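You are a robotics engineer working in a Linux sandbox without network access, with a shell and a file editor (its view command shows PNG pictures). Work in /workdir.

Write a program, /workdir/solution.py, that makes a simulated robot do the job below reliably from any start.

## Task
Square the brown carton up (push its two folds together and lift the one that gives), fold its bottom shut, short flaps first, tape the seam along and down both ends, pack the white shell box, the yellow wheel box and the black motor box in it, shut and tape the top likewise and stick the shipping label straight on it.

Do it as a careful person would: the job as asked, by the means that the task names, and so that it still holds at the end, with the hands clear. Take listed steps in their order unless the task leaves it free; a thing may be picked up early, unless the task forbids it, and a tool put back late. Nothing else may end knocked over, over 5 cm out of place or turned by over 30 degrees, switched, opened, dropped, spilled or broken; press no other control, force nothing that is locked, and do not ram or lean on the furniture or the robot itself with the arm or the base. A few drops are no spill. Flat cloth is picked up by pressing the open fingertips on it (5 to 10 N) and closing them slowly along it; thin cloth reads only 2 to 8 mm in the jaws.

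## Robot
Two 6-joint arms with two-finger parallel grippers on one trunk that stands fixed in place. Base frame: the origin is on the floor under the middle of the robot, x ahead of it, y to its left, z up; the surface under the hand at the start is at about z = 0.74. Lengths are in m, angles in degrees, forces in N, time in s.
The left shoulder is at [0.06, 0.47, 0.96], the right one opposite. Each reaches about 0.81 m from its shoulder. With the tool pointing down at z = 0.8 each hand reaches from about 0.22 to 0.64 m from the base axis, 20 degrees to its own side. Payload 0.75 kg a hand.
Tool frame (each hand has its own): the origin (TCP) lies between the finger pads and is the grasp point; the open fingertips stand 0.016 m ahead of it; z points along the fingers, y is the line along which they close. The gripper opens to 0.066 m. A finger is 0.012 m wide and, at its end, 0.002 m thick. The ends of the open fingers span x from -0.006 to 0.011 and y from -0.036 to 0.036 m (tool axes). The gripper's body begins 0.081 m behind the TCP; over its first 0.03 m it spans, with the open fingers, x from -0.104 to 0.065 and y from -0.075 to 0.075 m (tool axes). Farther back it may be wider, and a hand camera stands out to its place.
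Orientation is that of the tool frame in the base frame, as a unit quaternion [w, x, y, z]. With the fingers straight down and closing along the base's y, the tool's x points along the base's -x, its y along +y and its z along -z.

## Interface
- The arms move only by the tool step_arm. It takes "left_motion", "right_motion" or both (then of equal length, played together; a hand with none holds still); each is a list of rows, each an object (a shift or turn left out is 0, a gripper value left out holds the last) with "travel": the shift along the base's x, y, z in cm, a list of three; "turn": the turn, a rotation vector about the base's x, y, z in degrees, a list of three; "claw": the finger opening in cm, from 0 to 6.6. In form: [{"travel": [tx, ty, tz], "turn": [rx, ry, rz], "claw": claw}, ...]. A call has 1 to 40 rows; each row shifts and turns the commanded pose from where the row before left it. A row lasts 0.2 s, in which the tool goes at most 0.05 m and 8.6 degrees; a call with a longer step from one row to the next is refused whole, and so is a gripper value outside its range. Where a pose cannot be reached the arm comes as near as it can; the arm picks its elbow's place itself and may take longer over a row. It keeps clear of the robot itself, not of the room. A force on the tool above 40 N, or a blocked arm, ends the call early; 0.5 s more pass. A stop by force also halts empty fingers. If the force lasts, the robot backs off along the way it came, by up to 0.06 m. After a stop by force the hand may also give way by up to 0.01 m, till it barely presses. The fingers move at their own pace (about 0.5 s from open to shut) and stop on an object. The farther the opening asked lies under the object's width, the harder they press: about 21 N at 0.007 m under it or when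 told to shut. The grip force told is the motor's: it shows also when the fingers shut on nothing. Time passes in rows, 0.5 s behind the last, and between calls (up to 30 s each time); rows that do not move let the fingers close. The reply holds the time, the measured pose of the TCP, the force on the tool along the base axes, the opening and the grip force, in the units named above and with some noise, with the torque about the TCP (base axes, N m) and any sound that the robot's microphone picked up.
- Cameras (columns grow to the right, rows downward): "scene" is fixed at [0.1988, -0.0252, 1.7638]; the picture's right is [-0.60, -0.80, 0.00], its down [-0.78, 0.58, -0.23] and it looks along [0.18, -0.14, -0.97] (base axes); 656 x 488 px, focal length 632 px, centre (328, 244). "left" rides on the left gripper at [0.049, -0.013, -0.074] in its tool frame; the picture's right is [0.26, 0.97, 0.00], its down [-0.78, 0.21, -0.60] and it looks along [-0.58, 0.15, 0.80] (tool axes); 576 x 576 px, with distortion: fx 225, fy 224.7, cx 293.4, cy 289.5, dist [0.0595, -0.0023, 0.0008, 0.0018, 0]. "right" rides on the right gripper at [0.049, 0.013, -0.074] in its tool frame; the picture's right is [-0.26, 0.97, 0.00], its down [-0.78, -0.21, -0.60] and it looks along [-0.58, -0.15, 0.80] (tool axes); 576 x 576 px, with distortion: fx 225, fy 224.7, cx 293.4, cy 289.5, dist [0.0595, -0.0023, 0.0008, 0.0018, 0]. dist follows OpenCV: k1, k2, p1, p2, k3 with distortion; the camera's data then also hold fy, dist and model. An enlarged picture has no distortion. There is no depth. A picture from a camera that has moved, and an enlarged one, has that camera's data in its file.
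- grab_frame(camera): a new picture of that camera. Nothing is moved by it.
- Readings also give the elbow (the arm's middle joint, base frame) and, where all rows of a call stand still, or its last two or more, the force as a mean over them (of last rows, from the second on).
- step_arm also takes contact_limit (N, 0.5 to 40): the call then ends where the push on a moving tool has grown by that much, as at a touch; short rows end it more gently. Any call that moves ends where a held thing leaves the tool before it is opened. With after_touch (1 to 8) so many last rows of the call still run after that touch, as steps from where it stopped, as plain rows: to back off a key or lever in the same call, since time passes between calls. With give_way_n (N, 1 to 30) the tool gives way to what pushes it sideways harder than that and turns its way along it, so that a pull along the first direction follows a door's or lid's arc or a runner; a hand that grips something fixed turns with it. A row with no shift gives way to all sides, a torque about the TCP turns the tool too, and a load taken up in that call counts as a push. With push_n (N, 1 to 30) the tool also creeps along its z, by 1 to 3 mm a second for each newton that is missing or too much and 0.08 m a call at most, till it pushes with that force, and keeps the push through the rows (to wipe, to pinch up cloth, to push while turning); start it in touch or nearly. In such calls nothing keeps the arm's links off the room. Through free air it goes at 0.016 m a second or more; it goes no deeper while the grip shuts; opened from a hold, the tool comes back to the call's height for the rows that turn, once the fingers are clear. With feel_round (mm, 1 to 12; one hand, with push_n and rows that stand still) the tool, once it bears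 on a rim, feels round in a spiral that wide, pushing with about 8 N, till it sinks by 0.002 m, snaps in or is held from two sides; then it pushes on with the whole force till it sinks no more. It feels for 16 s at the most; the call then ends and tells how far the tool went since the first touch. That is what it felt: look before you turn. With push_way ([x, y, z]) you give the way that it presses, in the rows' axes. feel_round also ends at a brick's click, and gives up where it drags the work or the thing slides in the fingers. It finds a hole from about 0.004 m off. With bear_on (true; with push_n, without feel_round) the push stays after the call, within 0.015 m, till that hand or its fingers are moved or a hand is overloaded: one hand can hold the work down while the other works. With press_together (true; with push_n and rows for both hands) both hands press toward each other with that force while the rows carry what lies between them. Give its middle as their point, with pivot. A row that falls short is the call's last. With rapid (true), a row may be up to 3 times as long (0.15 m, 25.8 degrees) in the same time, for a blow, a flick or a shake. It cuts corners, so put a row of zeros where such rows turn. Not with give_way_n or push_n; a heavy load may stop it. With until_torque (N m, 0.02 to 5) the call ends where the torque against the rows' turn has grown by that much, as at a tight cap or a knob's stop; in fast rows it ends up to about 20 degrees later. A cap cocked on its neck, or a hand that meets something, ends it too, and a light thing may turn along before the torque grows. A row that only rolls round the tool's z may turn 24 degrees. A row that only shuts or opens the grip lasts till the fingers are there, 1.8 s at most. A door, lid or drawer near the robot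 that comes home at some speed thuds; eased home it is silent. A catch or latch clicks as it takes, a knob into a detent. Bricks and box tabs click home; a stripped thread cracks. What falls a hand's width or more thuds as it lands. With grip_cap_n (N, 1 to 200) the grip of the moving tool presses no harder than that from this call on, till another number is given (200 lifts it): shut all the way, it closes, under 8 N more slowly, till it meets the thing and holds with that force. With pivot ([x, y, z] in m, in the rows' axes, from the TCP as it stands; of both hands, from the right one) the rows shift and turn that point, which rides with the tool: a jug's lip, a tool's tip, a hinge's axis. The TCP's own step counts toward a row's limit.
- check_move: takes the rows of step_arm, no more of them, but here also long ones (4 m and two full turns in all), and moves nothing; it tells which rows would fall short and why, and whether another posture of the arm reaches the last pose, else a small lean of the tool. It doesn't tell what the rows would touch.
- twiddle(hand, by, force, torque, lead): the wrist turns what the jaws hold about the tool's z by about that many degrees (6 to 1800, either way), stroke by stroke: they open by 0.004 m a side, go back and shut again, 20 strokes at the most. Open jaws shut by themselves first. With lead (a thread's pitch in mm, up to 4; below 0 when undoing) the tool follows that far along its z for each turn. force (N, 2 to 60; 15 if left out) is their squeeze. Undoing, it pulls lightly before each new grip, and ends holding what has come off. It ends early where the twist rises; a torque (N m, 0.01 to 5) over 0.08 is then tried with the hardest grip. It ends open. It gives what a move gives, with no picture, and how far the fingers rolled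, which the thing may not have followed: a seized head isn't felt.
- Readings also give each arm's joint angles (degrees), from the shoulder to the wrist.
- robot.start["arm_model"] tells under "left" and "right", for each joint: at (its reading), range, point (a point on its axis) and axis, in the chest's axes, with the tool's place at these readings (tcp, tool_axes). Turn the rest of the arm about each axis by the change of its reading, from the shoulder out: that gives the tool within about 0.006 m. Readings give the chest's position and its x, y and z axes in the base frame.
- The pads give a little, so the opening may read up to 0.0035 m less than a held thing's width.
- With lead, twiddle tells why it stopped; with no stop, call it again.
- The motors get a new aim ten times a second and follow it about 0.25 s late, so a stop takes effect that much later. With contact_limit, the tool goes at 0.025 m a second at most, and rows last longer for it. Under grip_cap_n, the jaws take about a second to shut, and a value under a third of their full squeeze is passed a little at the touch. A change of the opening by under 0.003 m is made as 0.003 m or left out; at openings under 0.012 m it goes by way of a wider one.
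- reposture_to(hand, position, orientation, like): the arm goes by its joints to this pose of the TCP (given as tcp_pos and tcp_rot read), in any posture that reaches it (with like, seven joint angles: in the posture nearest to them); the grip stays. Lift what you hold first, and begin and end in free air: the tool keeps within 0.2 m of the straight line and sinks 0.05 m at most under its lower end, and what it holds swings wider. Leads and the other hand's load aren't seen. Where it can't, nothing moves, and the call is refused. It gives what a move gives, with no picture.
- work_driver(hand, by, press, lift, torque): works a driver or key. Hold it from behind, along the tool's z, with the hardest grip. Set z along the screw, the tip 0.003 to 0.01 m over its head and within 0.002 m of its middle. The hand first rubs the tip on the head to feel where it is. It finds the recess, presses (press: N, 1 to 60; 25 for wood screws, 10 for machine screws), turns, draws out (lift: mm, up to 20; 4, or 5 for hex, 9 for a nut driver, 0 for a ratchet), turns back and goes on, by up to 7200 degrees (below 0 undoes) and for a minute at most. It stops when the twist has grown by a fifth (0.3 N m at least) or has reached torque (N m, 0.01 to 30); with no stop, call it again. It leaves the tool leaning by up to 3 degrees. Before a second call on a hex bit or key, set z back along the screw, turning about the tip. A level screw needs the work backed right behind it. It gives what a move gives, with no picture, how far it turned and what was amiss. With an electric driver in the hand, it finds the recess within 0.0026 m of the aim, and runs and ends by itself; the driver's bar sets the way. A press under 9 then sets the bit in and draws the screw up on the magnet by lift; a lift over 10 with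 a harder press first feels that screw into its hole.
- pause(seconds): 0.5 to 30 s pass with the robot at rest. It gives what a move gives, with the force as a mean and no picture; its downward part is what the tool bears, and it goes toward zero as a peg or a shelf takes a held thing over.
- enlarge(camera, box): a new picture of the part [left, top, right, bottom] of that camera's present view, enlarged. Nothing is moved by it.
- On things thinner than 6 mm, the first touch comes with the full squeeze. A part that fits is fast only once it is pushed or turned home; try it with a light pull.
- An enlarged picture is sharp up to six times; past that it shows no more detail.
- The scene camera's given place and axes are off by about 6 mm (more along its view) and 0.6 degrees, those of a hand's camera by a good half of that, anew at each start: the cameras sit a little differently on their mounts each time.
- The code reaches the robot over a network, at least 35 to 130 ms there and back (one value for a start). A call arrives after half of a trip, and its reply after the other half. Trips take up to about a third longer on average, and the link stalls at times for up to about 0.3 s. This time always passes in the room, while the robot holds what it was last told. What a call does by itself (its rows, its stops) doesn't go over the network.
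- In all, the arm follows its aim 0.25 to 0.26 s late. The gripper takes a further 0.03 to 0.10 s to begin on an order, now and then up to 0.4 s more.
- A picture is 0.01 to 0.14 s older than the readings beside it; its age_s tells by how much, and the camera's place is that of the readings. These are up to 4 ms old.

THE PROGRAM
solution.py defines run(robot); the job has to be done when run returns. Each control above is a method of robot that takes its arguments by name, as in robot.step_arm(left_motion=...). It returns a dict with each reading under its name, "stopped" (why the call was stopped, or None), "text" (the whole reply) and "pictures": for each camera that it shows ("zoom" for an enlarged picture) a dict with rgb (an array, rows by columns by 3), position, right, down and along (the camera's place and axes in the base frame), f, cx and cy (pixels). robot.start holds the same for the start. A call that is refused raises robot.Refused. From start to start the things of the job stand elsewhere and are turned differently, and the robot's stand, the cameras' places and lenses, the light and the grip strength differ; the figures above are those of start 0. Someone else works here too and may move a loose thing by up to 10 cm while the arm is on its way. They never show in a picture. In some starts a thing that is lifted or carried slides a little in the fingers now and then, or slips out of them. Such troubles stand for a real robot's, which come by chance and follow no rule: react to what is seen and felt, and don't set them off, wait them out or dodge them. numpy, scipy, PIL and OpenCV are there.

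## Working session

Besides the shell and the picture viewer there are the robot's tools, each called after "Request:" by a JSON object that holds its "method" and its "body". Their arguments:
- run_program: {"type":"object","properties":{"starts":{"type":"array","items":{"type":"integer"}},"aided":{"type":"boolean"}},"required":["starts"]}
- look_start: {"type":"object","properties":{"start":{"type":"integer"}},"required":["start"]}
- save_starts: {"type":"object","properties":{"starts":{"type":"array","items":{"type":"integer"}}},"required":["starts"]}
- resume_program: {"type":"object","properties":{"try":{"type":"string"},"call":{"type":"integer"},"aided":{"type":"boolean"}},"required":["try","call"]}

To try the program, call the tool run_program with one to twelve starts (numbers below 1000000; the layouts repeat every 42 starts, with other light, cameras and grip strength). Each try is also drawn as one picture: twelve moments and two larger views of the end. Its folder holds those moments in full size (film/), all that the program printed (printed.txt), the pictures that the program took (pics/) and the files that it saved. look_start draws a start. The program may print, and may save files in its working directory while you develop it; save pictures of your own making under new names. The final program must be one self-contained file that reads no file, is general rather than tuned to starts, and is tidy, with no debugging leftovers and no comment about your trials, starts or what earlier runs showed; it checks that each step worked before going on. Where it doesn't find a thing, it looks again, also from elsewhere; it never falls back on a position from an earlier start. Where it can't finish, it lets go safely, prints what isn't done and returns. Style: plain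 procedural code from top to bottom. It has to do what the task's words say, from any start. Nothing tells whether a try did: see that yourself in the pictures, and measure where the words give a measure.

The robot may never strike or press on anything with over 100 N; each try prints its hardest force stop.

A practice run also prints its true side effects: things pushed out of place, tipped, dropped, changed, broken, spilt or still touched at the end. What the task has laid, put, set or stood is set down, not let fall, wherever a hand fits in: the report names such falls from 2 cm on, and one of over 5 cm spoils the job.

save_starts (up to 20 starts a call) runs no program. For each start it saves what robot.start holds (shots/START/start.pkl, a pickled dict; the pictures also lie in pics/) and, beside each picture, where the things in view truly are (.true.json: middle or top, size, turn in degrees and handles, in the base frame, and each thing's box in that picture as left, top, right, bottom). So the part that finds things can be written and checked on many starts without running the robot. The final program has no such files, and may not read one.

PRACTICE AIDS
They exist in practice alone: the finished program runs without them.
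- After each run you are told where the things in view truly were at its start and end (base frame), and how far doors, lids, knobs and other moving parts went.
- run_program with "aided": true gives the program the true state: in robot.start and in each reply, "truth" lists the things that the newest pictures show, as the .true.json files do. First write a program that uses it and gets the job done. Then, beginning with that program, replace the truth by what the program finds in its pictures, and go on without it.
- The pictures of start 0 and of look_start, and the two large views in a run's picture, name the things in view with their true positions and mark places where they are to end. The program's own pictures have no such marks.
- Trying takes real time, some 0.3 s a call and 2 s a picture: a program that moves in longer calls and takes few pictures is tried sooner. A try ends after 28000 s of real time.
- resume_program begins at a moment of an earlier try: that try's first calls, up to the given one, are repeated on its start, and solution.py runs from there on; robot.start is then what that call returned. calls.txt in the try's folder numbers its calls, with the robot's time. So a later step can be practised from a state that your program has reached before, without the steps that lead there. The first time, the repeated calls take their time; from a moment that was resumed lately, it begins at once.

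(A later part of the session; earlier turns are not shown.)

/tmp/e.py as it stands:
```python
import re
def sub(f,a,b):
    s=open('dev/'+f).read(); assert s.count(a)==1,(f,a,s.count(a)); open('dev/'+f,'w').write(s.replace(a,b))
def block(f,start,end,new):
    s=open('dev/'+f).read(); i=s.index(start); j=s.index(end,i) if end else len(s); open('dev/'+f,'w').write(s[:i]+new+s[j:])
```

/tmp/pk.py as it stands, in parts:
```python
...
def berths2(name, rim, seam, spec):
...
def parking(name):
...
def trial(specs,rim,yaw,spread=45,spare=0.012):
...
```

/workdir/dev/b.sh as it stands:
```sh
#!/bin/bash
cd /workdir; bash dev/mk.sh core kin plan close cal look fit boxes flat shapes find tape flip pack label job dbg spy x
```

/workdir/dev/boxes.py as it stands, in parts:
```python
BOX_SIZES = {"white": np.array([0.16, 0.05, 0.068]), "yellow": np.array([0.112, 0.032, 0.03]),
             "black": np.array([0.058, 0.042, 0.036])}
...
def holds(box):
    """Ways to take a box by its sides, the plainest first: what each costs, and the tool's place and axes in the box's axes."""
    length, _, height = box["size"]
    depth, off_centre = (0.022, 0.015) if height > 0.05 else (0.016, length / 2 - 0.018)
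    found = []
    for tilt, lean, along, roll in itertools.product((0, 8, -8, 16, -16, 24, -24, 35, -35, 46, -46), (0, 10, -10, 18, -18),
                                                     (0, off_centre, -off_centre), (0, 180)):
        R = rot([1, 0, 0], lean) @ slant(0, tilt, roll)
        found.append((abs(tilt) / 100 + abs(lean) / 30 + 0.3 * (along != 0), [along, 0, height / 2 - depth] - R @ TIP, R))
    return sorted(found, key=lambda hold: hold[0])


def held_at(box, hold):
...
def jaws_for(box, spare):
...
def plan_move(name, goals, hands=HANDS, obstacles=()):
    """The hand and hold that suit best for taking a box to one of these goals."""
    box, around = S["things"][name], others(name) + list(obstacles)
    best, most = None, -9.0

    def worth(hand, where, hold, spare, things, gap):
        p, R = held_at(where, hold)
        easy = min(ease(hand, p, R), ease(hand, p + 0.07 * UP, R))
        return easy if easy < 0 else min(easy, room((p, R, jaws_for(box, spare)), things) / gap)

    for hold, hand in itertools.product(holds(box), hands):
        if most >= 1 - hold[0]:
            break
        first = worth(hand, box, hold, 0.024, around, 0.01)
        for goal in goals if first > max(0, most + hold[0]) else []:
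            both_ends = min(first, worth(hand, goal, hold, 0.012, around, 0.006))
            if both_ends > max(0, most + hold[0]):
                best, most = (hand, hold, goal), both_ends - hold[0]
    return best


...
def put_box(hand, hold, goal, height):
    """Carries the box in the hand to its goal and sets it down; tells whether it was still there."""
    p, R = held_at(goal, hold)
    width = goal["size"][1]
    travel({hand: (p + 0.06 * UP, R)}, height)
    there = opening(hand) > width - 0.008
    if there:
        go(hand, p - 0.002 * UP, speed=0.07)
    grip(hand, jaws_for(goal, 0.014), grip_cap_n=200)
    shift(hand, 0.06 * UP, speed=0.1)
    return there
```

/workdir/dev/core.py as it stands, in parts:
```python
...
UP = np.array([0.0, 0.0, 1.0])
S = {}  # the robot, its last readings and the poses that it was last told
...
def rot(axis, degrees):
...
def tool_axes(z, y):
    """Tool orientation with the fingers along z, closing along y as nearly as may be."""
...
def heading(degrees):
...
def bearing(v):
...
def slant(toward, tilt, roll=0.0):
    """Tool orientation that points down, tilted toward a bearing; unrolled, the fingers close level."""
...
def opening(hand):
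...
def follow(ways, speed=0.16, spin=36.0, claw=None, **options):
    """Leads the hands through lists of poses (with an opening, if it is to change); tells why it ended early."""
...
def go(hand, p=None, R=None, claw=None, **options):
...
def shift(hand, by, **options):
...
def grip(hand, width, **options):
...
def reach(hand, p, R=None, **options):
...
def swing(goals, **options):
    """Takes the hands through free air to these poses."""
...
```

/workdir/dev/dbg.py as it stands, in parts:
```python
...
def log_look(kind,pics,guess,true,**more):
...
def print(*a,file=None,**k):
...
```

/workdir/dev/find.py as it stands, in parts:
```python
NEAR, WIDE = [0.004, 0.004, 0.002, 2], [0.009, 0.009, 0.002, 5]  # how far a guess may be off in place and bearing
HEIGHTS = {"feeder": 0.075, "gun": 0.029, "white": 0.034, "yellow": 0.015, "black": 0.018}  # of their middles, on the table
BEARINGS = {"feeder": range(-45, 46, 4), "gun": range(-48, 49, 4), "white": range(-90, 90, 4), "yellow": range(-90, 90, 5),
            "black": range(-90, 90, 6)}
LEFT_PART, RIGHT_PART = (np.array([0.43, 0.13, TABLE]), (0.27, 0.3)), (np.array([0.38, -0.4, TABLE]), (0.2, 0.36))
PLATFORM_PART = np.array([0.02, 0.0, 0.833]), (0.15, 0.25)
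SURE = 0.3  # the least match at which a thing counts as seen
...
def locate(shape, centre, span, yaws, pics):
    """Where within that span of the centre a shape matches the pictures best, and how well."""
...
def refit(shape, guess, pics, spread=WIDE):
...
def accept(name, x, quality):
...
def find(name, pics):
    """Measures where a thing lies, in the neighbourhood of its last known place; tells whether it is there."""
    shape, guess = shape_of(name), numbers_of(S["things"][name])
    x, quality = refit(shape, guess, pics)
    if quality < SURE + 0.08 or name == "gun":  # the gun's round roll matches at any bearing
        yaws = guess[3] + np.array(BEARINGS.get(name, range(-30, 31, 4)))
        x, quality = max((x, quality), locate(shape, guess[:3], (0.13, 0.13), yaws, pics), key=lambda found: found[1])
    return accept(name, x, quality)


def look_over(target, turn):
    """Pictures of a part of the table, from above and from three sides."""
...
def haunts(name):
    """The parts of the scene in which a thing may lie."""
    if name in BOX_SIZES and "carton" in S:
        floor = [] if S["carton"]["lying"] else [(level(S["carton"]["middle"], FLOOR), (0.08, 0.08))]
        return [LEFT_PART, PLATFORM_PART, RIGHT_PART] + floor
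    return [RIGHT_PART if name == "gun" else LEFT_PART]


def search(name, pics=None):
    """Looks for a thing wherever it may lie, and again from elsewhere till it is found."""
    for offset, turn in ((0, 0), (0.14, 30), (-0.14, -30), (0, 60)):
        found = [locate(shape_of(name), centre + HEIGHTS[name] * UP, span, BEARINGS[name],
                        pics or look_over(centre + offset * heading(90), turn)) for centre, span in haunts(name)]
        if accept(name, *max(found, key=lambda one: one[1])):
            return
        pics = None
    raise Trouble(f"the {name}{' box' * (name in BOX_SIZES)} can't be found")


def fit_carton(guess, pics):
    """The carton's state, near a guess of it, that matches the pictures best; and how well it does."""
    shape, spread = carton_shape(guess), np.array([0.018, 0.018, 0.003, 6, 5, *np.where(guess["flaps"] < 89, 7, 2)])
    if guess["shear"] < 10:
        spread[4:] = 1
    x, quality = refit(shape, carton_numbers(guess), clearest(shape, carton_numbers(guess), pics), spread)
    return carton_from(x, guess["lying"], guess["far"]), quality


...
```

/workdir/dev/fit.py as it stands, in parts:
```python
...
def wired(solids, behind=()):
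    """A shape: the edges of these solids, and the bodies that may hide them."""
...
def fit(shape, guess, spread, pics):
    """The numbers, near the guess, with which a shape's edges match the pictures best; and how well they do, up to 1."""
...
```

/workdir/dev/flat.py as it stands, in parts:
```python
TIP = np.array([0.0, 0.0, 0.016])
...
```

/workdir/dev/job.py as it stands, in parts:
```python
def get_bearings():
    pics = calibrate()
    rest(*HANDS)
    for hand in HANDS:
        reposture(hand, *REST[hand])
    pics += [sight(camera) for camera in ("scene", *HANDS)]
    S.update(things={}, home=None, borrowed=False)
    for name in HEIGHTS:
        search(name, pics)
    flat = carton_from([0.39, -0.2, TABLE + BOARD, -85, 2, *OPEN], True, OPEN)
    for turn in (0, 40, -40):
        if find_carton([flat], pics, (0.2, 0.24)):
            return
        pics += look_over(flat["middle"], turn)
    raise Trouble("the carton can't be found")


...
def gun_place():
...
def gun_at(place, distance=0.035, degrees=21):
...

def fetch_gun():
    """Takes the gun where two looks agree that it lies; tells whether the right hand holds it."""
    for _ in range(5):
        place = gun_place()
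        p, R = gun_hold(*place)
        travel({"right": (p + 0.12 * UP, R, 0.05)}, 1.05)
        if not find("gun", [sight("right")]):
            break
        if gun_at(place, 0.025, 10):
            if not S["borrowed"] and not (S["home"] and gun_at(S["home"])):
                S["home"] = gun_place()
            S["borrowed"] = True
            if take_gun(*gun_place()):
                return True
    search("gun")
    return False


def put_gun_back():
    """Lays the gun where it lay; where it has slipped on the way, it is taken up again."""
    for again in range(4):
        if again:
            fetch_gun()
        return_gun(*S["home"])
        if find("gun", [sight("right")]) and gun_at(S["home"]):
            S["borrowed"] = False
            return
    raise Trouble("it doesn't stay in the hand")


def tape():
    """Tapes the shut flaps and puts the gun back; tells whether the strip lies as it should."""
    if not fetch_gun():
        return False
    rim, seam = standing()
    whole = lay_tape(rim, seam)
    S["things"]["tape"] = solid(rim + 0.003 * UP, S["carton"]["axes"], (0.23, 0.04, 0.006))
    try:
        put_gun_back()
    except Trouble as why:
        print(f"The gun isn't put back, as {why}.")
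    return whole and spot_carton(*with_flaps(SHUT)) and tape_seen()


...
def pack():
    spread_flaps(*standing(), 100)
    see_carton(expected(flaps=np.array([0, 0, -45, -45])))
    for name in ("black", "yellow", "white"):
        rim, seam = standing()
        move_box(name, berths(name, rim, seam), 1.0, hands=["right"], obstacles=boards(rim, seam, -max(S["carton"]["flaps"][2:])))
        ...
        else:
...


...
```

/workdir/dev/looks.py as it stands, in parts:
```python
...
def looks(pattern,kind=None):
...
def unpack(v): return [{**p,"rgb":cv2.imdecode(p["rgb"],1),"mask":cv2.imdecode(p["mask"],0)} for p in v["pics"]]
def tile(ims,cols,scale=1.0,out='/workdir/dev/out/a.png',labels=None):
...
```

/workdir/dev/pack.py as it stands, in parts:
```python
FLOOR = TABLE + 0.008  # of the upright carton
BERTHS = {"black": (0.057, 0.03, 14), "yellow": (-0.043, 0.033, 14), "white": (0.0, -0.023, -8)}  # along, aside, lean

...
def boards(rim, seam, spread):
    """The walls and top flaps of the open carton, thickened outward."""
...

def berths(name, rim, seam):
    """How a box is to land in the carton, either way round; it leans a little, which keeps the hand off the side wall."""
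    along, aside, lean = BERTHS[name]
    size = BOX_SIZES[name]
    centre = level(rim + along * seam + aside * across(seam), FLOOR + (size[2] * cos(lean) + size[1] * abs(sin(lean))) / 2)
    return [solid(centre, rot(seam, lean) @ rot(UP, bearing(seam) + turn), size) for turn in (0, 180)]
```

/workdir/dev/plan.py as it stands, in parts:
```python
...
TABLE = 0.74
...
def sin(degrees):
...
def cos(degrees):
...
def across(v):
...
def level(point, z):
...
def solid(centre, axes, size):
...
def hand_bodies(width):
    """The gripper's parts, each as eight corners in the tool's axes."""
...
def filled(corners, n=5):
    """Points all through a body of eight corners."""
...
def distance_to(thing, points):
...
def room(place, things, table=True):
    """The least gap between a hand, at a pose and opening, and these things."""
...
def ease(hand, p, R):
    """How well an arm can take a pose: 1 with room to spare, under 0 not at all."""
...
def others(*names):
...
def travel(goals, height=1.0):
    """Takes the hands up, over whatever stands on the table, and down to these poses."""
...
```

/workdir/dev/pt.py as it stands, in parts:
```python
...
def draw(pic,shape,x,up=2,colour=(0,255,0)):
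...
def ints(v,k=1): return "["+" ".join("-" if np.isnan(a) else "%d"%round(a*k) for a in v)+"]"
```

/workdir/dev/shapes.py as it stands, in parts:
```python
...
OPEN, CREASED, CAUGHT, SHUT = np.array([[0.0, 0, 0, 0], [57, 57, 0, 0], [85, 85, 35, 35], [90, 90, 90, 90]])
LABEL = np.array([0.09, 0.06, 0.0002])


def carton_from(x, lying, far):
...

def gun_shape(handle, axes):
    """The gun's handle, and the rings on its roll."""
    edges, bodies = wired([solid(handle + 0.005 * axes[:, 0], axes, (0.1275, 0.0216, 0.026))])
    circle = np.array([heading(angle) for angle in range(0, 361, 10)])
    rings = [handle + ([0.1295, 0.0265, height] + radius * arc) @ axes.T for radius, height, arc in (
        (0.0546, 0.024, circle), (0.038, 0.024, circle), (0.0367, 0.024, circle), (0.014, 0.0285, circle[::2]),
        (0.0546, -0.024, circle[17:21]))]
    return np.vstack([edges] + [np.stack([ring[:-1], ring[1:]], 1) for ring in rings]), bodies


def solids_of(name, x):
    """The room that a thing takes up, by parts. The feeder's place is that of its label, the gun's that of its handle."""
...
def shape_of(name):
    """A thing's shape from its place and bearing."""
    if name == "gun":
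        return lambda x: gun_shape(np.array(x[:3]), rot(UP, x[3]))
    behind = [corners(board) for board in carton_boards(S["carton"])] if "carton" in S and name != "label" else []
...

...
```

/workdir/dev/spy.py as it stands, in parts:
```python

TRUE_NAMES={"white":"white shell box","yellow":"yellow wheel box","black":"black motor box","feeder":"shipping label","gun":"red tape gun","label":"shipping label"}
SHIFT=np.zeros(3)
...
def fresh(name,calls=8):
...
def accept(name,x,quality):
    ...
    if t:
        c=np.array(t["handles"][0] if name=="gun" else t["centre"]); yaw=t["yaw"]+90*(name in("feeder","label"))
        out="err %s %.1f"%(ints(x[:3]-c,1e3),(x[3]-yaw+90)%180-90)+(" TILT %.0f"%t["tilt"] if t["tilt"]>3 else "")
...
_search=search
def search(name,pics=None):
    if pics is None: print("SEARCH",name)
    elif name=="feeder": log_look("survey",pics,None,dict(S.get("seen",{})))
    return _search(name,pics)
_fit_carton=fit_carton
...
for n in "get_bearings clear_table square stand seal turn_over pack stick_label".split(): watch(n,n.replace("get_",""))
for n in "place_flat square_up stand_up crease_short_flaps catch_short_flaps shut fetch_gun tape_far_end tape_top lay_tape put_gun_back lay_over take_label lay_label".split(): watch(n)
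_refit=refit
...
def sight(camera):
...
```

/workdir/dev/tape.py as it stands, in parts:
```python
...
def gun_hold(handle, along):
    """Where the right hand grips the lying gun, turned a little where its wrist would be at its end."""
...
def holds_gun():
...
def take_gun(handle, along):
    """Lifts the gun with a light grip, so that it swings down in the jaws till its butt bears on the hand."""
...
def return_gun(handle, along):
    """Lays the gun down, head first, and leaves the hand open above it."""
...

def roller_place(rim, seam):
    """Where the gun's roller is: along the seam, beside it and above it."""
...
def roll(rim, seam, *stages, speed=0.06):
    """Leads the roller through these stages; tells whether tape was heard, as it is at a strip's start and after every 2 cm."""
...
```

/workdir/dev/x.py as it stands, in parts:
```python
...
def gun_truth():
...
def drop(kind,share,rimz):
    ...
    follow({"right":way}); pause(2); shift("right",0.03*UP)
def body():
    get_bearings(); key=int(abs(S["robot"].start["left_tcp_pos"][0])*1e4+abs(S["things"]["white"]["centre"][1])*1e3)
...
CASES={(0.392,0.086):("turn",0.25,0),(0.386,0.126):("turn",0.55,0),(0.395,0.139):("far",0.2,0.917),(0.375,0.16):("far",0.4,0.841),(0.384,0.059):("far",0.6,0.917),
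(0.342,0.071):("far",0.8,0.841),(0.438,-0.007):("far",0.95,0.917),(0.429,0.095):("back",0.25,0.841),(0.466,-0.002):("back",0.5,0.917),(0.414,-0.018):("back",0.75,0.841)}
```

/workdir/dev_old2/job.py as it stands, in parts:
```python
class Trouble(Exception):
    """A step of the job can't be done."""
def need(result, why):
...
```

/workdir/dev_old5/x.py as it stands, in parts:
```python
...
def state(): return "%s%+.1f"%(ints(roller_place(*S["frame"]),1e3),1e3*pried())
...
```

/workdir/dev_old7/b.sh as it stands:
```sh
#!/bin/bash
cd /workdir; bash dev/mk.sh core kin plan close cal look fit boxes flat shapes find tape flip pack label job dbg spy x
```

View /workdir/dev/out/a.png

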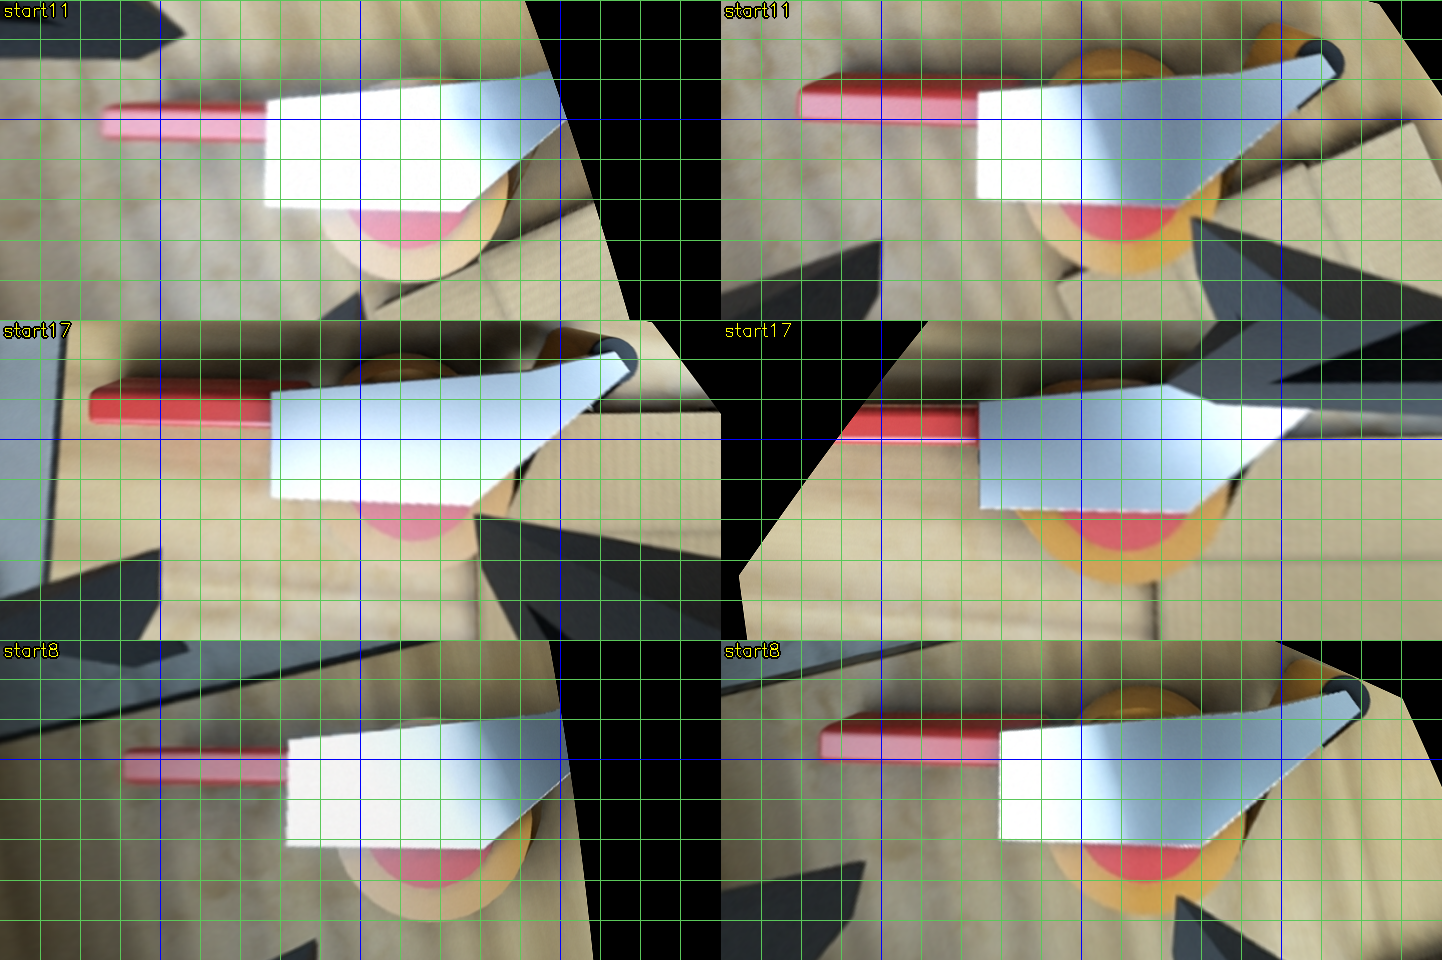

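```bash
cd /workdir; cat > /tmp/g3.py <<'E'
exec(open('/workdir/dev/pt.py').read())
PL=np.array([[0.058,0.0105],[0.058,-0.045],[0.162,-0.047],[0.247,0.022],[0.239,0.032],[0.194,0.021]])
def over(x,PL=PL,z=0.029):
    handle, axes = np.array(x[:3]), rot(UP, x[3]) @ rot([0, 1, 0], -4)
    edges, bodies = wired([solid(handle, axes, (0.117, 0.0216, 0.026))])
    plate=np.c_[np.vstack([PL,PL[:1]]),np.full(7,z)]
    arc=np.array([heading(a) for a in range(-150,-29,10)])
    lines=[plate]+[[0.1295,-0.0265,0.024]+r*arc for r in (0.0546,0.038)]
    lines=[handle+l@axes.T for l in lines]
    return np.vstack([edges]+[np.stack([l[:-1],l[1:]],1) for l in lines]),bodies
if __name__=="__main__":
  ims=[]
  for v,w in zip(looks("130_*","close"),looks("130_*","fallen")):
    t=v["true"]
    if t["tilt"]<170 or "14" in v["run"]: continue
    pics=unpack(v)+unpack(w); h=np.array(t["handles"][0]); c=np.array(t["centre"]); yaw=bearing(c-h)+10.7
    x,q=refit(over,np.r_[h,yaw],pics)
    f=lambda y: over(y[:4],PL+y[4:16].reshape(6,2),y[16])
    y=np.r_[x,np.zeros(12),0.029]
    for _ in range(3): y,q2=fit(f,y,[.002,.002,.002,1]+[.002]*13,pics)
    print(v["run"],ints(x[:3]-h,1e3),"%.1f q%.2f"%(x[3]-yaw,q),"->",ints(y[:3]-h,1e3),"%.1f q%.2f"%(y[3]-yaw,q2),ints((PL+y[4:16].reshape(6,2)).ravel(),1e3),"%.4f"%y[16])
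    ims+=[draw(pics[1],f,y,1.5)[100:700,100:760]]
  tile(ims,3,0.8)
E
time python3 /tmp/g3.py
```

```text
130_start11 [13 -1 -1] 1.6 q0.26 -> [14 3 0] 1.5 q0.41 [57 15 55 -43 160 -45 244 23 237 35 194 25] 0.0251
130_start17 [-4 -5 -2] 2.2 q0.27 -> [-2 -3 0] 1.4 q0.43 [57 16 55 -41 161 -44 243 26 235 36 193 26] 0.0258
130_start8 [1 3 1] 1.8 q0.30 -> [1 7 3] 1.9 q0.42 [57 15 55 -42 161 -45 243 23 236 34 192 24] 0.0252
real	0m7.129s
user	0m9.968s
sys	0m0.704s
```

View /workdir/dev/out/a.png

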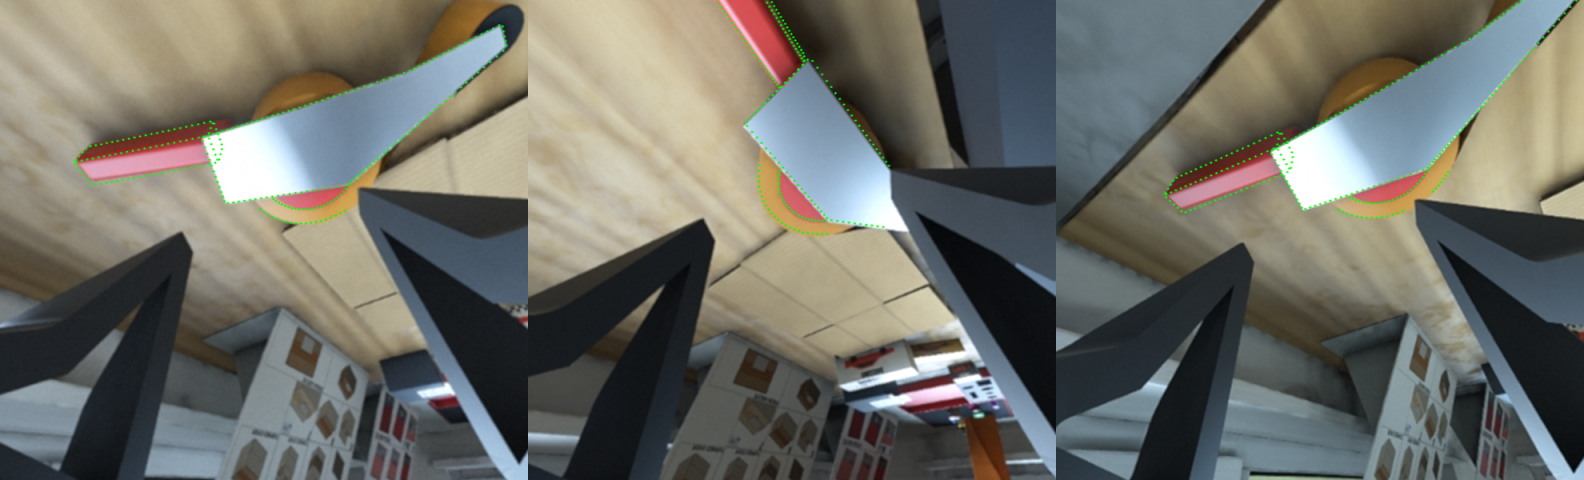

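```bash
cd /workdir; cat > /tmp/ed1.py <<'E'
exec(open('/tmp/e.py').read())
# packing in the listed order
sub('pack.py','''BERTHS = {"black": (0.057, 0.03, 14), "yellow": (-0.043, 0.033, 14), "white": (0.0, -0.023, -8)}  # along, aside, lean''',
'''BERTHS = {"white": (0.0, -0.0375, 0, -14), "yellow": (-0.047, 0.035, 0, 11), "black": (0.052, 0.025, 90, -14)}  # along, aside, turn, lean''')
block('pack.py','def berths(',None,'''def berths(name, rim, seam):
    """How a box is to land in the carton, either way round; it leans a little, which keeps the hand off the wall."""
    along, aside, turn, lean = BERTHS[name]
    size = BOX_SIZES[name]
    centre = level(rim + along * seam + aside * across(seam), FLOOR + (size[2] * cos(lean) + size[1] * abs(sin(lean))) / 2)
    return [solid(centre, rot(UP, bearing(seam) + turn) @ rot([1, 0, 0], lean) @ rot(UP, half), size) for half in (0, 180)]
''')
sub('job.py','for name in ("black", "yellow", "white"):','for name in BERTHS:')
sub('boxes.py','else (0.016, length / 2 - 0.018)','else (0.013, length / 2 - 0.018)')
sub('boxes.py','def worth(hand, where, hold, spare, things, gap):','def worth(hand, where, hold, spare, leeway):')
sub('boxes.py','min(easy, room((p, R, jaws_for(box, spare)), things) / gap)','min(easy, (room((p, R, jaws_for(box, spare)), around) + leeway) / 0.01)')
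sub('boxes.py','worth(hand, box, hold, 0.024, around, 0.01)','worth(hand, box, hold, 0.024, 0)')
sub('boxes.py','worth(hand, goal, hold, 0.012, around, 0.006)','worth(hand, goal, hold, 0.009, 0.004)')
block('boxes.py','    width = goal["size"][1]',None,'''    width, upward = goal["size"][1], goal["axes"][:, 2]
    travel({hand: (p + 0.09 * upward, R)}, height)
    there = opening(hand) > width - 0.008
    if there:
        go(hand, p - 0.002 * UP, speed=0.07)
    grip(hand, jaws_for(goal, 0.009), grip_cap_n=200)
    go(hand, p + 0.06 * upward, speed=0.1)
    return there
''')
# the fallen gun
sub('shapes.py','''def gun_shape(handle, axes):''','''def strung(*lines):
    """The edges from each point of these lines to the next."""
    return np.vstack([np.stack([line[:-1], line[1:]], 1) for line in lines])


def gun_shape(handle, axes):''')
sub('shapes.py','''    circle = np.array([heading(angle) for angle in range(0, 361, 10)])
    rings = [handle + ([0.1295, 0.0265, height] + radius * arc) @ axes.T for radius, height, arc in (
        (0.0546, 0.024, circle), (0.038, 0.024, circle), (0.0367, 0.024, circle), (0.014, 0.0285, circle[::2]),
        (0.0546, -0.024, circle[17:21]))]
    return np.vstack([edges] + [np.stack([ring[:-1], ring[1:]], 1) for ring in rings]), bodies
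''','''    rings = [[0.1295, 0.0265, height] + radius * arc for radius, height, arc in (
        (0.0546, 0.024, CIRCLE), (0.038, 0.024, CIRCLE), (0.0367, 0.024, CIRCLE), (0.014, 0.0285, CIRCLE[::2]),
        (0.0546, -0.024, CIRCLE[17:21]))]
    return np.vstack([edges, handle + strung(*rings) @ axes.T]), bodies


def overturned_shape(x):
    """The gun on its other side: the handle, the side plate and what that leaves in sight of the roll."""
    handle, axes = np.array(x[:3]), rot(UP, x[3]) @ rot([0, 1, 0], -4)
    edges, bodies = wired([solid(handle, axes, (0.117, 0.0216, 0.026))])
    plate = [(0.057, 0.015), (0.055, -0.042), (0.161, -0.045), (0.243, 0.024), (0.236, 0.035), (0.193, 0.025), (0.057, 0.015)]
    rings = [[0.1295, -0.0265, 0.024] + radius * CIRCLE[21:34] for radius in (0.0546, 0.038)]
    return np.vstack([edges, handle + strung([level(corner, 0.0254) for corner in plate], *rings) @ axes.T]), bodies
''')
sub('shapes.py','''LABEL = np.array([0.09, 0.06, 0.0002])
''','''LABEL = np.array([0.09, 0.06, 0.0002])
CIRCLE = np.array([heading(angle) for angle in range(0, 361, 10)])
''')
sub('shapes.py','''    if name == "gun":
        return lambda x: gun_shape''','''    if name == "overturned gun":
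        return overturned_shape
    if "gun" in name:
        return lambda x: gun_shape''')
block('find.py','HEIGHTS = {','LEFT_PART,','''HEIGHTS = {"feeder": 0.075, "white": 0.034, "yellow": 0.015, "black": 0.018,  # of their middles, on the table
           "gun": 0.029, "fallen gun": 0.029, "overturned gun": 0.021}
BEARINGS = {"feeder": range(-45, 46, 4), "white": range(-90, 90, 4), "yellow": range(-90, 90, 5), "black": range(-90, 90, 6),
            "gun": range(-48, 49, 4), "fallen gun": range(0, 360, 4), "overturned gun": range(0, 360, 4)}
''')
sub('find.py','''PLATFORM_PART = np.array([0.02, 0.0, 0.833]), (0.15, 0.25)''','''PLATFORM_PART, GUN_PART = (np.array([0.02, 0.0, 0.833]), (0.15, 0.25)), (np.array([0.45, -0.45, TABLE]), (0.26, 0.3))''')
sub('find.py','''or name == "gun":  # the''','''or "gun" in name:  # the''')
sub('find.py','''    return [RIGHT_PART if name == "gun" else LEFT_PART]''','''    return [RIGHT_PART if name == "gun" else GUN_PART if "gun" in name else LEFT_PART]''')
block('find.py','def search(','def fit_carton','''def search(*names, pics=None):
    """Looks for a thing, which goes by one of these names, wherever it may lie, and again from elsewhere; tells which name fits."""
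    for offset, turn in ((0, 0), (0.14, 30), (-0.14, -30), (0, 60)):
        found = []
        for centre, span in haunts(names[0]):
            views = pics or look_over(centre + offset * heading(90), turn)
            found += [(name, *locate(shape_of(name), centre + HEIGHTS[name] * UP, span, BEARINGS[name], views)) for name in names]
        name, x, quality = max(found, key=lambda one: one[2])
        if accept(name, x, quality):
            return name
        pics = None
    raise Trouble(f"the {names[0]}{' box' * (name in BOX_SIZES)} can't be found")


''')
sub('job.py','''    for name in HEIGHTS:
        search(name, pics)''','''    for name in ("feeder", "gun", *BOX_SIZES):
        search(name, pics=pics)''')
sub('tape.py','''def roller_place(''','''def retrieving(name, home, side, tilt, turn):
    """The ways on which a fallen gun, held near its butt, is raised till it hangs, and laid down at home right side up."""
    def way(handle, along, side, stages):
        return [(level(handle + x * along, TABLE + z), tool_axes(sin(tilt) * along - cos(tilt) * UP, side * across(along)))
                for x, z, tilt in stages]

    handle, along = S["things"][name]["centre"], S["things"][name]["axes"][:, 0]
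    rise = (-0.01, 0.12), (-0.01, 0.025), (0, 0.1), (0.04, 0.18), (0.11, 0.25), (0.14, 0.35)
    descent = (0.08, 0.35, 0), (0.2, 0.34, 35), (0.15, 0.27, 35), (0.06, 0.21, 30), (0, 0.12, 25), (-0.025, 0.03, 20), (-0.025, 0.12, 20)
    return (way(handle, along, -side if name == "overturned gun" else side, [(x, z, tilt) for x, z in rise]),
            way(home[0], rot(UP, turn) @ home[1], side, descent))


def retrieve_gun(name, home):
    def worth(choice):
        return min(0.5, *(ease("right", *place) for way in retrieving(name, home, *choice) for place in way))

    choice = max(itertools.product((1, -1), (0, 20, -20, 40, -40), (0, 12, -12)), key=worth)
    need(worth(choice) > -0.2, "the gun has fallen out of reach")
    travel({"right": (*retrieving(name, home, *choice)[0][0], 0.05)}, 1.05)
    find(name, [sight("right")])
    rise, descent = retrieving(name, home, *choice)
    reach("right", *rise[0])
    go("right", *rise[1], speed=0.08, contact_limit=20)
    grip("right", 0.0, grip_cap_n=12)
    follow({"right": rise[2:]}, speed=0.08)
    if holds_gun():
        swing({"right": descent[0]})
        follow({"right": descent[1:-1]}, speed=0.08)
    grip("right", 0.045, grip_cap_n=200)
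    shift("right", 0.09 * UP)


def roller_place(''')
sub('tape.py',", (-0.025, 0.03, 20), (-0.025, 0.12, 20)",", (-0.025, 0.03, 20)")
sub('tape.py',"descent[1:-1]","descent[1:]")
block('job.py','def fetch_gun','def tape()','''def gun_seen():
    """Looks down on the gun's last known place; tells whether it lies about there."""
    p, R = gun_hold(*gun_place())
    travel({"right": (p + 0.12 * UP, R, 0.05)}, 1.05)
    return find("gun", [sight("right")])


def bring_gun_home():
    """Checks that the gun lies where it was taken from, and fetches it from wherever it has fallen instead."""
    for _ in range(4):
        S["things"].update(solids_of("gun", [*S["home"][0], bearing(S["home"][1])]))
        if gun_seen() and gun_at(S["home"]):
            S["borrowed"] = False
            return
        name = search("fallen gun", "overturned gun")
        retrieve_gun(name, S["home"])
        del S["things"][name]
    raise Trouble("the gun doesn't stay in the hand")


def fetch_gun():
    """Takes the gun where two looks agree that it lies; tells whether the right hand holds it."""
    for _ in range(5):
        place = gun_place()
        if not gun_seen() or S["borrowed"] and not gun_at(S["home"], 0.1, 25):
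            break
        if gun_at(place, 0.025, 10):
            if not S["borrowed"] and not (S["home"] and gun_at(S["home"])):
                S["home"] = gun_place()
            S["borrowed"] = True
            if take_gun(*gun_place()):
                return True
    if S["borrowed"]:
        bring_gun_home()
    else:
        search("gun")
    return False


''')
sub('job.py','''    try:
        put_gun_back()
''','''    return_gun(*S["home"])
    try:
        bring_gun_home()
''')
sub('spy.py','''def search(name,pics=None):
    if pics is None: print("SEARCH",name)
    elif name=="feeder": log_look("survey",pics,None,dict(S.get("seen",{})))
    return _search(name,pics)''','''def search(*names,pics=None):
    if pics is None: print("SEARCH",names)
    elif names[0]=="feeder": log_look("survey",pics,None,dict(S.get("seen",{})))
    return _search(*names,pics=pics)''')
sub('spy.py','"gun":"red tape gun",','"gun":"red tape gun","fallen gun":"red tape gun","overturned gun":"red tape gun",')
sub('spy.py','if name=="gun" else t["centre"]','if "gun" in name else t["centre"]')
sub('spy.py','lay_tape put_gun_back','lay_tape retrieve_gun bring_gun_home')
E
python3 /tmp/ed1.py
cat > /tmp/g4.py <<'E'
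exec(open('/workdir/dev/pt.py').read())
S["things"]={}
for v,w in zip(looks("130_*","fallen"),looks("130_*","close")):
    t=v["true"]; pics=unpack(v); h=np.array(t["handles"][0]); t0=time.time(); out=""
    for name in ("fallen gun","overturned gun"):
        x,q=locate(shape_of(name),GUN_PART[0]+HEIGHTS[name]*UP,GUN_PART[1],BEARINGS[name],pics)
        out+=" | %s %s %.0f q%.2f"%(name[0],ints(x[:3]-h,1e3),x[3],q)
        if q>SURE:
            S["things"].update(solids_of(name,x)); home=(np.array([0.35,-0.53,0.769]),heading(7))
            worth=lambda c: min(0.5, *(ease("right", *place) for way in retrieving(name, home, *c) for place in way))
            c=max(itertools.product((1, -1), (0, 20, -20, 40, -40), (0, 12, -12)), key=worth); out+=" %s %.2f"%(c,worth(c))
    x,q=locate(shape_of("gun"),level(h,0.769),(0.1,0.1),range(0,360,4),unpack(w)[:1])
    print(v["run"][4:],"tilt%.0f"%t["tilt"],ints(h,1e3),out,"| close as N q%.2f"%q,"%.0fs"%(time.time()-t0))
E
python3 /tmp/g4.py
cat > /tmp/pk3.py <<'E'
__name__="x"
exec(open('/tmp/pk.py').read())
for rim,yaw,sp in (([0.368,-0.145],-45,45),([0.35,-0.16],-38,43),([0.39,-0.13],-52,40),([0.38,-0.16],-45,48)):
    trial(BERTHS,np.array([*rim,0.842]),yaw,sp,0.009)
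E
python3 /tmp/pk3.py
```

```text
start11 tilt176 [589 -518 761]  | f [-171 -93 9] 1 q0.13 | o [13 3 1] 157 q0.40 (1, 0, 12) 0.15 | close as N q0.14 9s
start13 tilt92 [555 -314 775]  | f [-106 -183 -5] 89 q0.11 | o [-268 -207 -11] 273 q0.13 | close as N q0.13 9s
start14 tilt178 [579 -708 774]  | f [-143 181 -9] 264 q0.20 | o [-12 -2 -18] 168 q0.18 | close as N q0.19 9s
start15 tilt0 [808 -476 769]  | f [-102 -30 1] 72 q0.40 (1, 0, 0) -1.00 | o [-120 -24 -9] 87 q0.17 | close as N q0.44 9s
start17 tilt176 [272 -496 761]  | f [135 179 8] 191 q0.14 | o [-3 -3 0] 95 q0.44 (1, 0, 12) 0.15 | close as N q0.10 9s
start18 tilt90 [481 -579 772]  | f [9 177 -2] 212 q0.10 | o [5 148 -13] 214 q0.11 | close as N q0.17 9s
start19 tilt48 [422 -612 1120]  | f [-152 390 -352] 88 q0.13 | o [123 157 -358] 83 q0.14 | close as N q0.14 9s
start5 tilt2 [625 -708 775]  | f [1 -4 -4] 100 q0.43 (1, -40, 12) 0.04 | o [-175 142 -13] 2 q0.13 | close as N q0.48 9s
start6 tilt0 [644 -420 769]  | f [-2 -3 2] 172 q0.49 (1, -20, 12) 0.15 | o [-76 103 -8] 255 q0.22 | close as N q0.54 9s
start8 tilt176 [655 -492 761]  | f [-36 -56 7] 184 q0.10 | o [1 7 3] 169 q0.41 (1, -20, 12) 0.15 | close as N q0.16 9s

   white cost0.08 tilt8 lean0 al0 e1.0 [33, 21, 82, 19, 25, 24, 6, 8, 130, 130]
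   yellow cost0.08 tilt-8 lean0 al0 e1.0 [43, 26, 9, 2, 7, 3, 16, 17, 1, 108]
   black cost0.08 tilt8 lean0 al0 e1.0 [25, 3, 63, 57, 32, 12, 17, 17, 11, 7]

   white cost0.08 tilt8 lean0 al0 e1.0 [82, 19, 33, 21, 25, 24, 6, 8, 88, 88]
   yellow cost0.08 tilt-8 lean0 al0 e1.0 [43, 26, 9, 2, 7, 2, 16, 17, 1, 83]
   black cost0.08 tilt8 lean0 al0 e1.0 [25, 3, 63, 57, 32, 10, 17, 17, 11, 7]

   white cost0.08 tilt8 lean0 al0 e1.0 [33, 21, 82, 19, 25, 24, 6, 8, 147, 147]
   yellow cost0.08 tilt-8 lean0 al0 e1.0 [43, 26, 9, 2, 7, 0, 16, 17, 1, 132]
   black cost0.08 tilt8 lean0 al0 e1.0 [25, 3, 63, 57, 32, 6, 17, 17, 11, 7]

   white cost0.08 tilt8 lean0 al0 e1.0 [33, 21, 82, 19, 25, 24, 6, 8, 142, 142]
   yellow cost0.08 tilt-8 lean0 al0 e1.0 [43, 26, 9, 2, 7, 4, 16, 17, 1, 120]
   black cost0.08 tilt8 lean0 al0 e1.0 [25, 3, 63, 57, 32, 15, 17, 17, 11, 7]
```

```bash
cd /workdir; cat > /tmp/pk2.py <<'E'
__name__="x"
exec(open('/tmp/pk.py').read())
rim=np.array([0.368,-0.145,0.842]); seam=heading(-45)
obs=boards(rim,seam,46)
def room9(place,things):
    p,R,width=place
    points=p+np.vstack([filled(b,11) for b in hand_bodies(width)])@R.T
    return np.array([distance_to(t,points).min() for t in things])
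white=solid(level(rim-0.0465*across(seam),FLOOR+0.034),rot(UP,-45),BOX_SIZES["white"])
res=[]
for aside,lean,tilt,al,roll,along in itertools.product(np.arange(0.032,0.044,0.002),(8,11,14,17),(0,8,-8,16,-16),(0,0.038),(0,180),(-0.046,)):
    g=berths2("yellow",rim,seam,(along,aside,0,lean))[0]
    R=slant(0,tilt,roll); hold=(0,np.array([al,0,0.015-0.013])-R@TIP,R)
    p,Q=held_at(g,hold)
    if ease("right",p,Q)<0.3: continue
    r=room9((p,Q,0.041),obs+[white]); res.append((r.min(),aside,lean,tilt,al,roll,r))
res.sort(key=lambda r:-r[0])
for r in res[:6]+[r for r in res if r[4]==0][:6]: print("%.3f"%r[1],r[2:6],ints(r[6],1e3))
yellow=solid(level(rim-0.046*seam+0.04*across(seam),FLOOR+0.015),rot(UP,-45),BOX_SIZES["yellow"])
res=[]
for aside,lean,tilt,roll,along in itertools.product((0.02,0.025,0.03),(-14,-17,-20),(0,8,-8,16,-16),(0,180),(0.052,0.056,0.06)):
    g=berths2("black",rim,seam,(along,aside,90,lean))[0]
    R=slant(0,tilt,roll); hold=(0,np.array([0,0,0.018-0.013])-R@TIP,R)
    p,Q=held_at(g,hold)
    if ease("right",p,Q)<0.3: continue
    r=room9((p,Q,0.051),obs+[white,yellow]); res.append((r.min(),aside,lean,tilt,along,roll,r))
res.sort(key=lambda r:-r[0])
for r in res[:6]: print("%.3f"%r[1],r[2:6],ints(r[6],1e3))
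E
python3 /tmp/pk2.py
```

```text
0.042 (14, 0, 0.038, 0) [38 9 30 28 5 7 18 19 5]
0.038 (11, 0, 0.038, 0) [39 9 30 28 5 4 19 20 5]
0.042 (14, -8, 0.038, 180) [33 31 50 11 4 5 18 19 5]
0.042 (14, 8, 0.038, 0) [57 27 18 15 4 5 18 19 5]
0.040 (14, 0, 0.038, 0) [38 9 30 28 7 9 16 17 3]
0.040 (14, -8, 0.038, 180) [33 31 50 11 6 6 16 17 3]
0.040 (14, -8, 0, 0) [41 25 8 3 6 6 16 17 3]
0.042 (14, -8, 0, 0) [41 25 8 3 4 5 18 19 5]
0.036 (11, -8, 0, 0) [42 25 9 3 6 2 17 18 2]
0.042 (17, -16, 0, 0) [22 6 21 15 6 6 13 13 2]
0.042 (17, -8, 0, 0) [40 25 6 3 7 10 13 13 2]
0.040 (14, -16, 0, 0) [22 6 22 15 5 2 16 17 3]
0.025 (-20, 8, 0.056, 0) [28 10 55 52 32 10 16 16 11 7]
0.030 (-20, 8, 0.056, 0) [28 10 55 52 27 6 21 21 16 7]
0.020 (-17, 8, 0.052, 0) [29 9 57 52 37 15 11 12 6 6]
0.030 (-20, 8, 0.06, 0) [24 6 59 56 27 6 21 21 16 10]
0.025 (-20, 8, 0.06, 0) [24 6 59 56 32 10 16 16 11 11]
0.025 (-17, 8, 0.052, 0) [29 9 57 52 32 12 16 17 11 6]
```

```bash
cd /workdir; python3 - <<'E'
exec(open('/tmp/e.py').read())
sub('pack.py','"yellow": (-0.047, 0.035, 0, 11), "black": (0.052, 0.025, 90, -14)','"yellow": (-0.045, 0.041, 0, 14), "black": (0.056, 0.025, 90, -19)')
block('x.py','def body():','CASES=','''def state(tag):
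    t=gun_truth()
    if t: print(tag,ints(t["handles"][0],1e3),"%.0f"%bearing(np.array(t["centre"])-t["handles"][0]),"tilt%.0f"%t["tilt"])
def body():
    get_bearings()
    case=CASES[min(CASES,key=lambda c:np.linalg.norm(np.array(c)-fresh("white shell box",60)["centre"][:2]))]
    try:
        for case in (case,("turn",0.7,0)):
            need(fetch_gun(),"not fetched"); drop(*case); print(case,"home",ints(S["home"][0],1e3),"%.0f"%bearing(S["home"][1]))
            return_gun(*S["home"]); state("FELL"); bring_gun_home(); state("HOME")
    except Trouble as why: print("TROUBLE",why); state("END")
''')
E
sed -i 's/^TAIL=3/TAIL=1/' dev/x.py; tail -c 600 dev/dbg.py; bash dev/b.sh; python3 dev/fake.py 0.0 | tail -3;  python3 dev/fake.py 0.15 3 | tail -3
```

```text
p["mask"])[1]} for p in pics]
    os.makedirs("views",exist_ok=True); VIEWS.append(0)
    pickle.dump(dict(kind=kind,call=S["robot"].n,step=S.get("step"),pics=pics,guess=guess,true=true,truth=S.get("truth"),things=S.get("things"),carton=S.get("carton"),
        poses={h:(*pose(h),opening(h)) for h in HANDS},**more),open("views/%03d.pkl"%len(VIEWS),"wb"))
import builtins,io
SIDE=io.StringIO()
def print(*a,file=None,**k):
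    builtins.print(*a,file=SIDE,**k)
    if file is None: builtins.print(*a,file=LOGF,**k)
    with open("live.txt","a") as f: builtins.print(*a,file=f,**k)
LOGF=io.StringIO()
Stopped, as the yellow box can't be moved. Not done: packing the boxes, shutting and taping the top, sticking the label on.

calls 376 t 594 cpu 8
Stopped, as the yellow box can't be moved. Not done: packing the boxes, shutting and taping the top, sticking the label on.

calls 408 t 628 cpu 8
```

```bash
cd /workdir; python3 - <<'E'
exec(open('/tmp/e.py').read())
sub('boxes.py','def worth(hand, where, hold, spare, leeway):','def worth(hand, where, hold, spare, gaps):')
sub('boxes.py','min(easy, (room((p, R, jaws_for(box, spare)), around) + leeway) / 0.01)','min(easy, np.interp(room((p, R, jaws_for(box, spare)), around), gaps, (0, 1)))')
sub('boxes.py','worth(hand, box, hold, 0.024, 0)','worth(hand, box, hold, 0.024, (0, 0.01))')
sub('boxes.py','worth(hand, goal, hold, 0.009, 0.004)','worth(hand, goal, hold, 0.009, (-0.012, 0.006))')
sub('boxes.py','''"""The hand and hold that suit best for taking a box to one of these goals."""''','''"""The hand and hold that suit best for taking a box to one of these goals, where a finger may nudge a neighbour aside."""''')
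E
python3 /tmp/pk3.py | head -8; bash dev/b.sh; python3 dev/fake.py 0.0 | tail -3;  python3 dev/fake.py 0.15 3 | tail -3; python3 dev/fake.py 0.2 5 | tail -3
```

```text
   white cost0.08 tilt8 lean0 al0 e1.0 [33, 21, 82, 19, 25, 24, 6, 8, 130, 130]
   yellow cost0.38 tilt8 lean0 al38 e1.0 [57, 26, 19, 16, 5, 5, 17, 18, 4, 119]
   black cost0.08 tilt8 lean0 al0 e1.0 [27, 8, 57, 53, 32, 9, 16, 17, 11, 8]

   white cost0.08 tilt8 lean0 al0 e1.0 [82, 19, 33, 21, 25, 24, 6, 8, 88, 88]
   yellow cost0.38 tilt8 lean0 al38 e1.0 [57, 26, 19, 16, 5, 4, 17, 17, 4, 94]
   black cost0.08 tilt8 lean0 al0 e1.0 [27, 8, 57, 53, 32, 7, 16, 16, 11, 8]

calls 485 t 774 cpu 5

calls 529 t 827 cpu 5

calls 531 t 837 cpu 5
```

```bash
cd /workdir; cat > /tmp/pk4.py <<'E'
__name__="x"
exec(open('/tmp/pk.py').read())
rim=np.array([0.368,-0.145,0.842]); seam=heading(-45); obs=boards(rim,seam,45)
S["things"]={n:parking(n)[0] for n in BOX_SIZES}
S["things"]["white"]=solid(level(rim-0.0465*across(seam),FLOOR+0.034),rot(UP,-45),BOX_SIZES["white"])
box=S["things"]["yellow"]; around=others("yellow")+obs
for hold in holds(box):
    if hold[0]>0.39: break
    p,R=held_at(box,hold); a=(min(ease("right",p,R),ease("right",p+0.07*UP,R)),room((p,R,0.056),around))
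    for g in berths("yellow",rim,seam):
        p,R=held_at(g,hold); b=(min(ease("right",p,R),ease("right",p+0.07*UP,R)),room((p,R,0.041),around))
        if a[0]>0 and b[0]>0 and b[1]>-0.004: print("%.2f"%hold[0],ints(hold[1],1e3),ints(hold[2][:,2],100),"pick %.2f %.0f goal %.2f %.0f"%(a[0],1e3*a[1],b[0],1e3*b[1]))
E
python3 /tmp/pk4.py
```

```text
0.08 [2 0 18] [-14 0 -99] pick 0.51 16 goal 1.00 4
0.30 [38 0 18] [0 0 -100] pick 0.31 17 goal 1.00 4
0.38 [36 0 18] [14 0 -99] pick 1.00 16 goal 1.00 4
0.38 [-40 0 18] [14 0 -99] pick 1.00 16 goal 1.00 4
```

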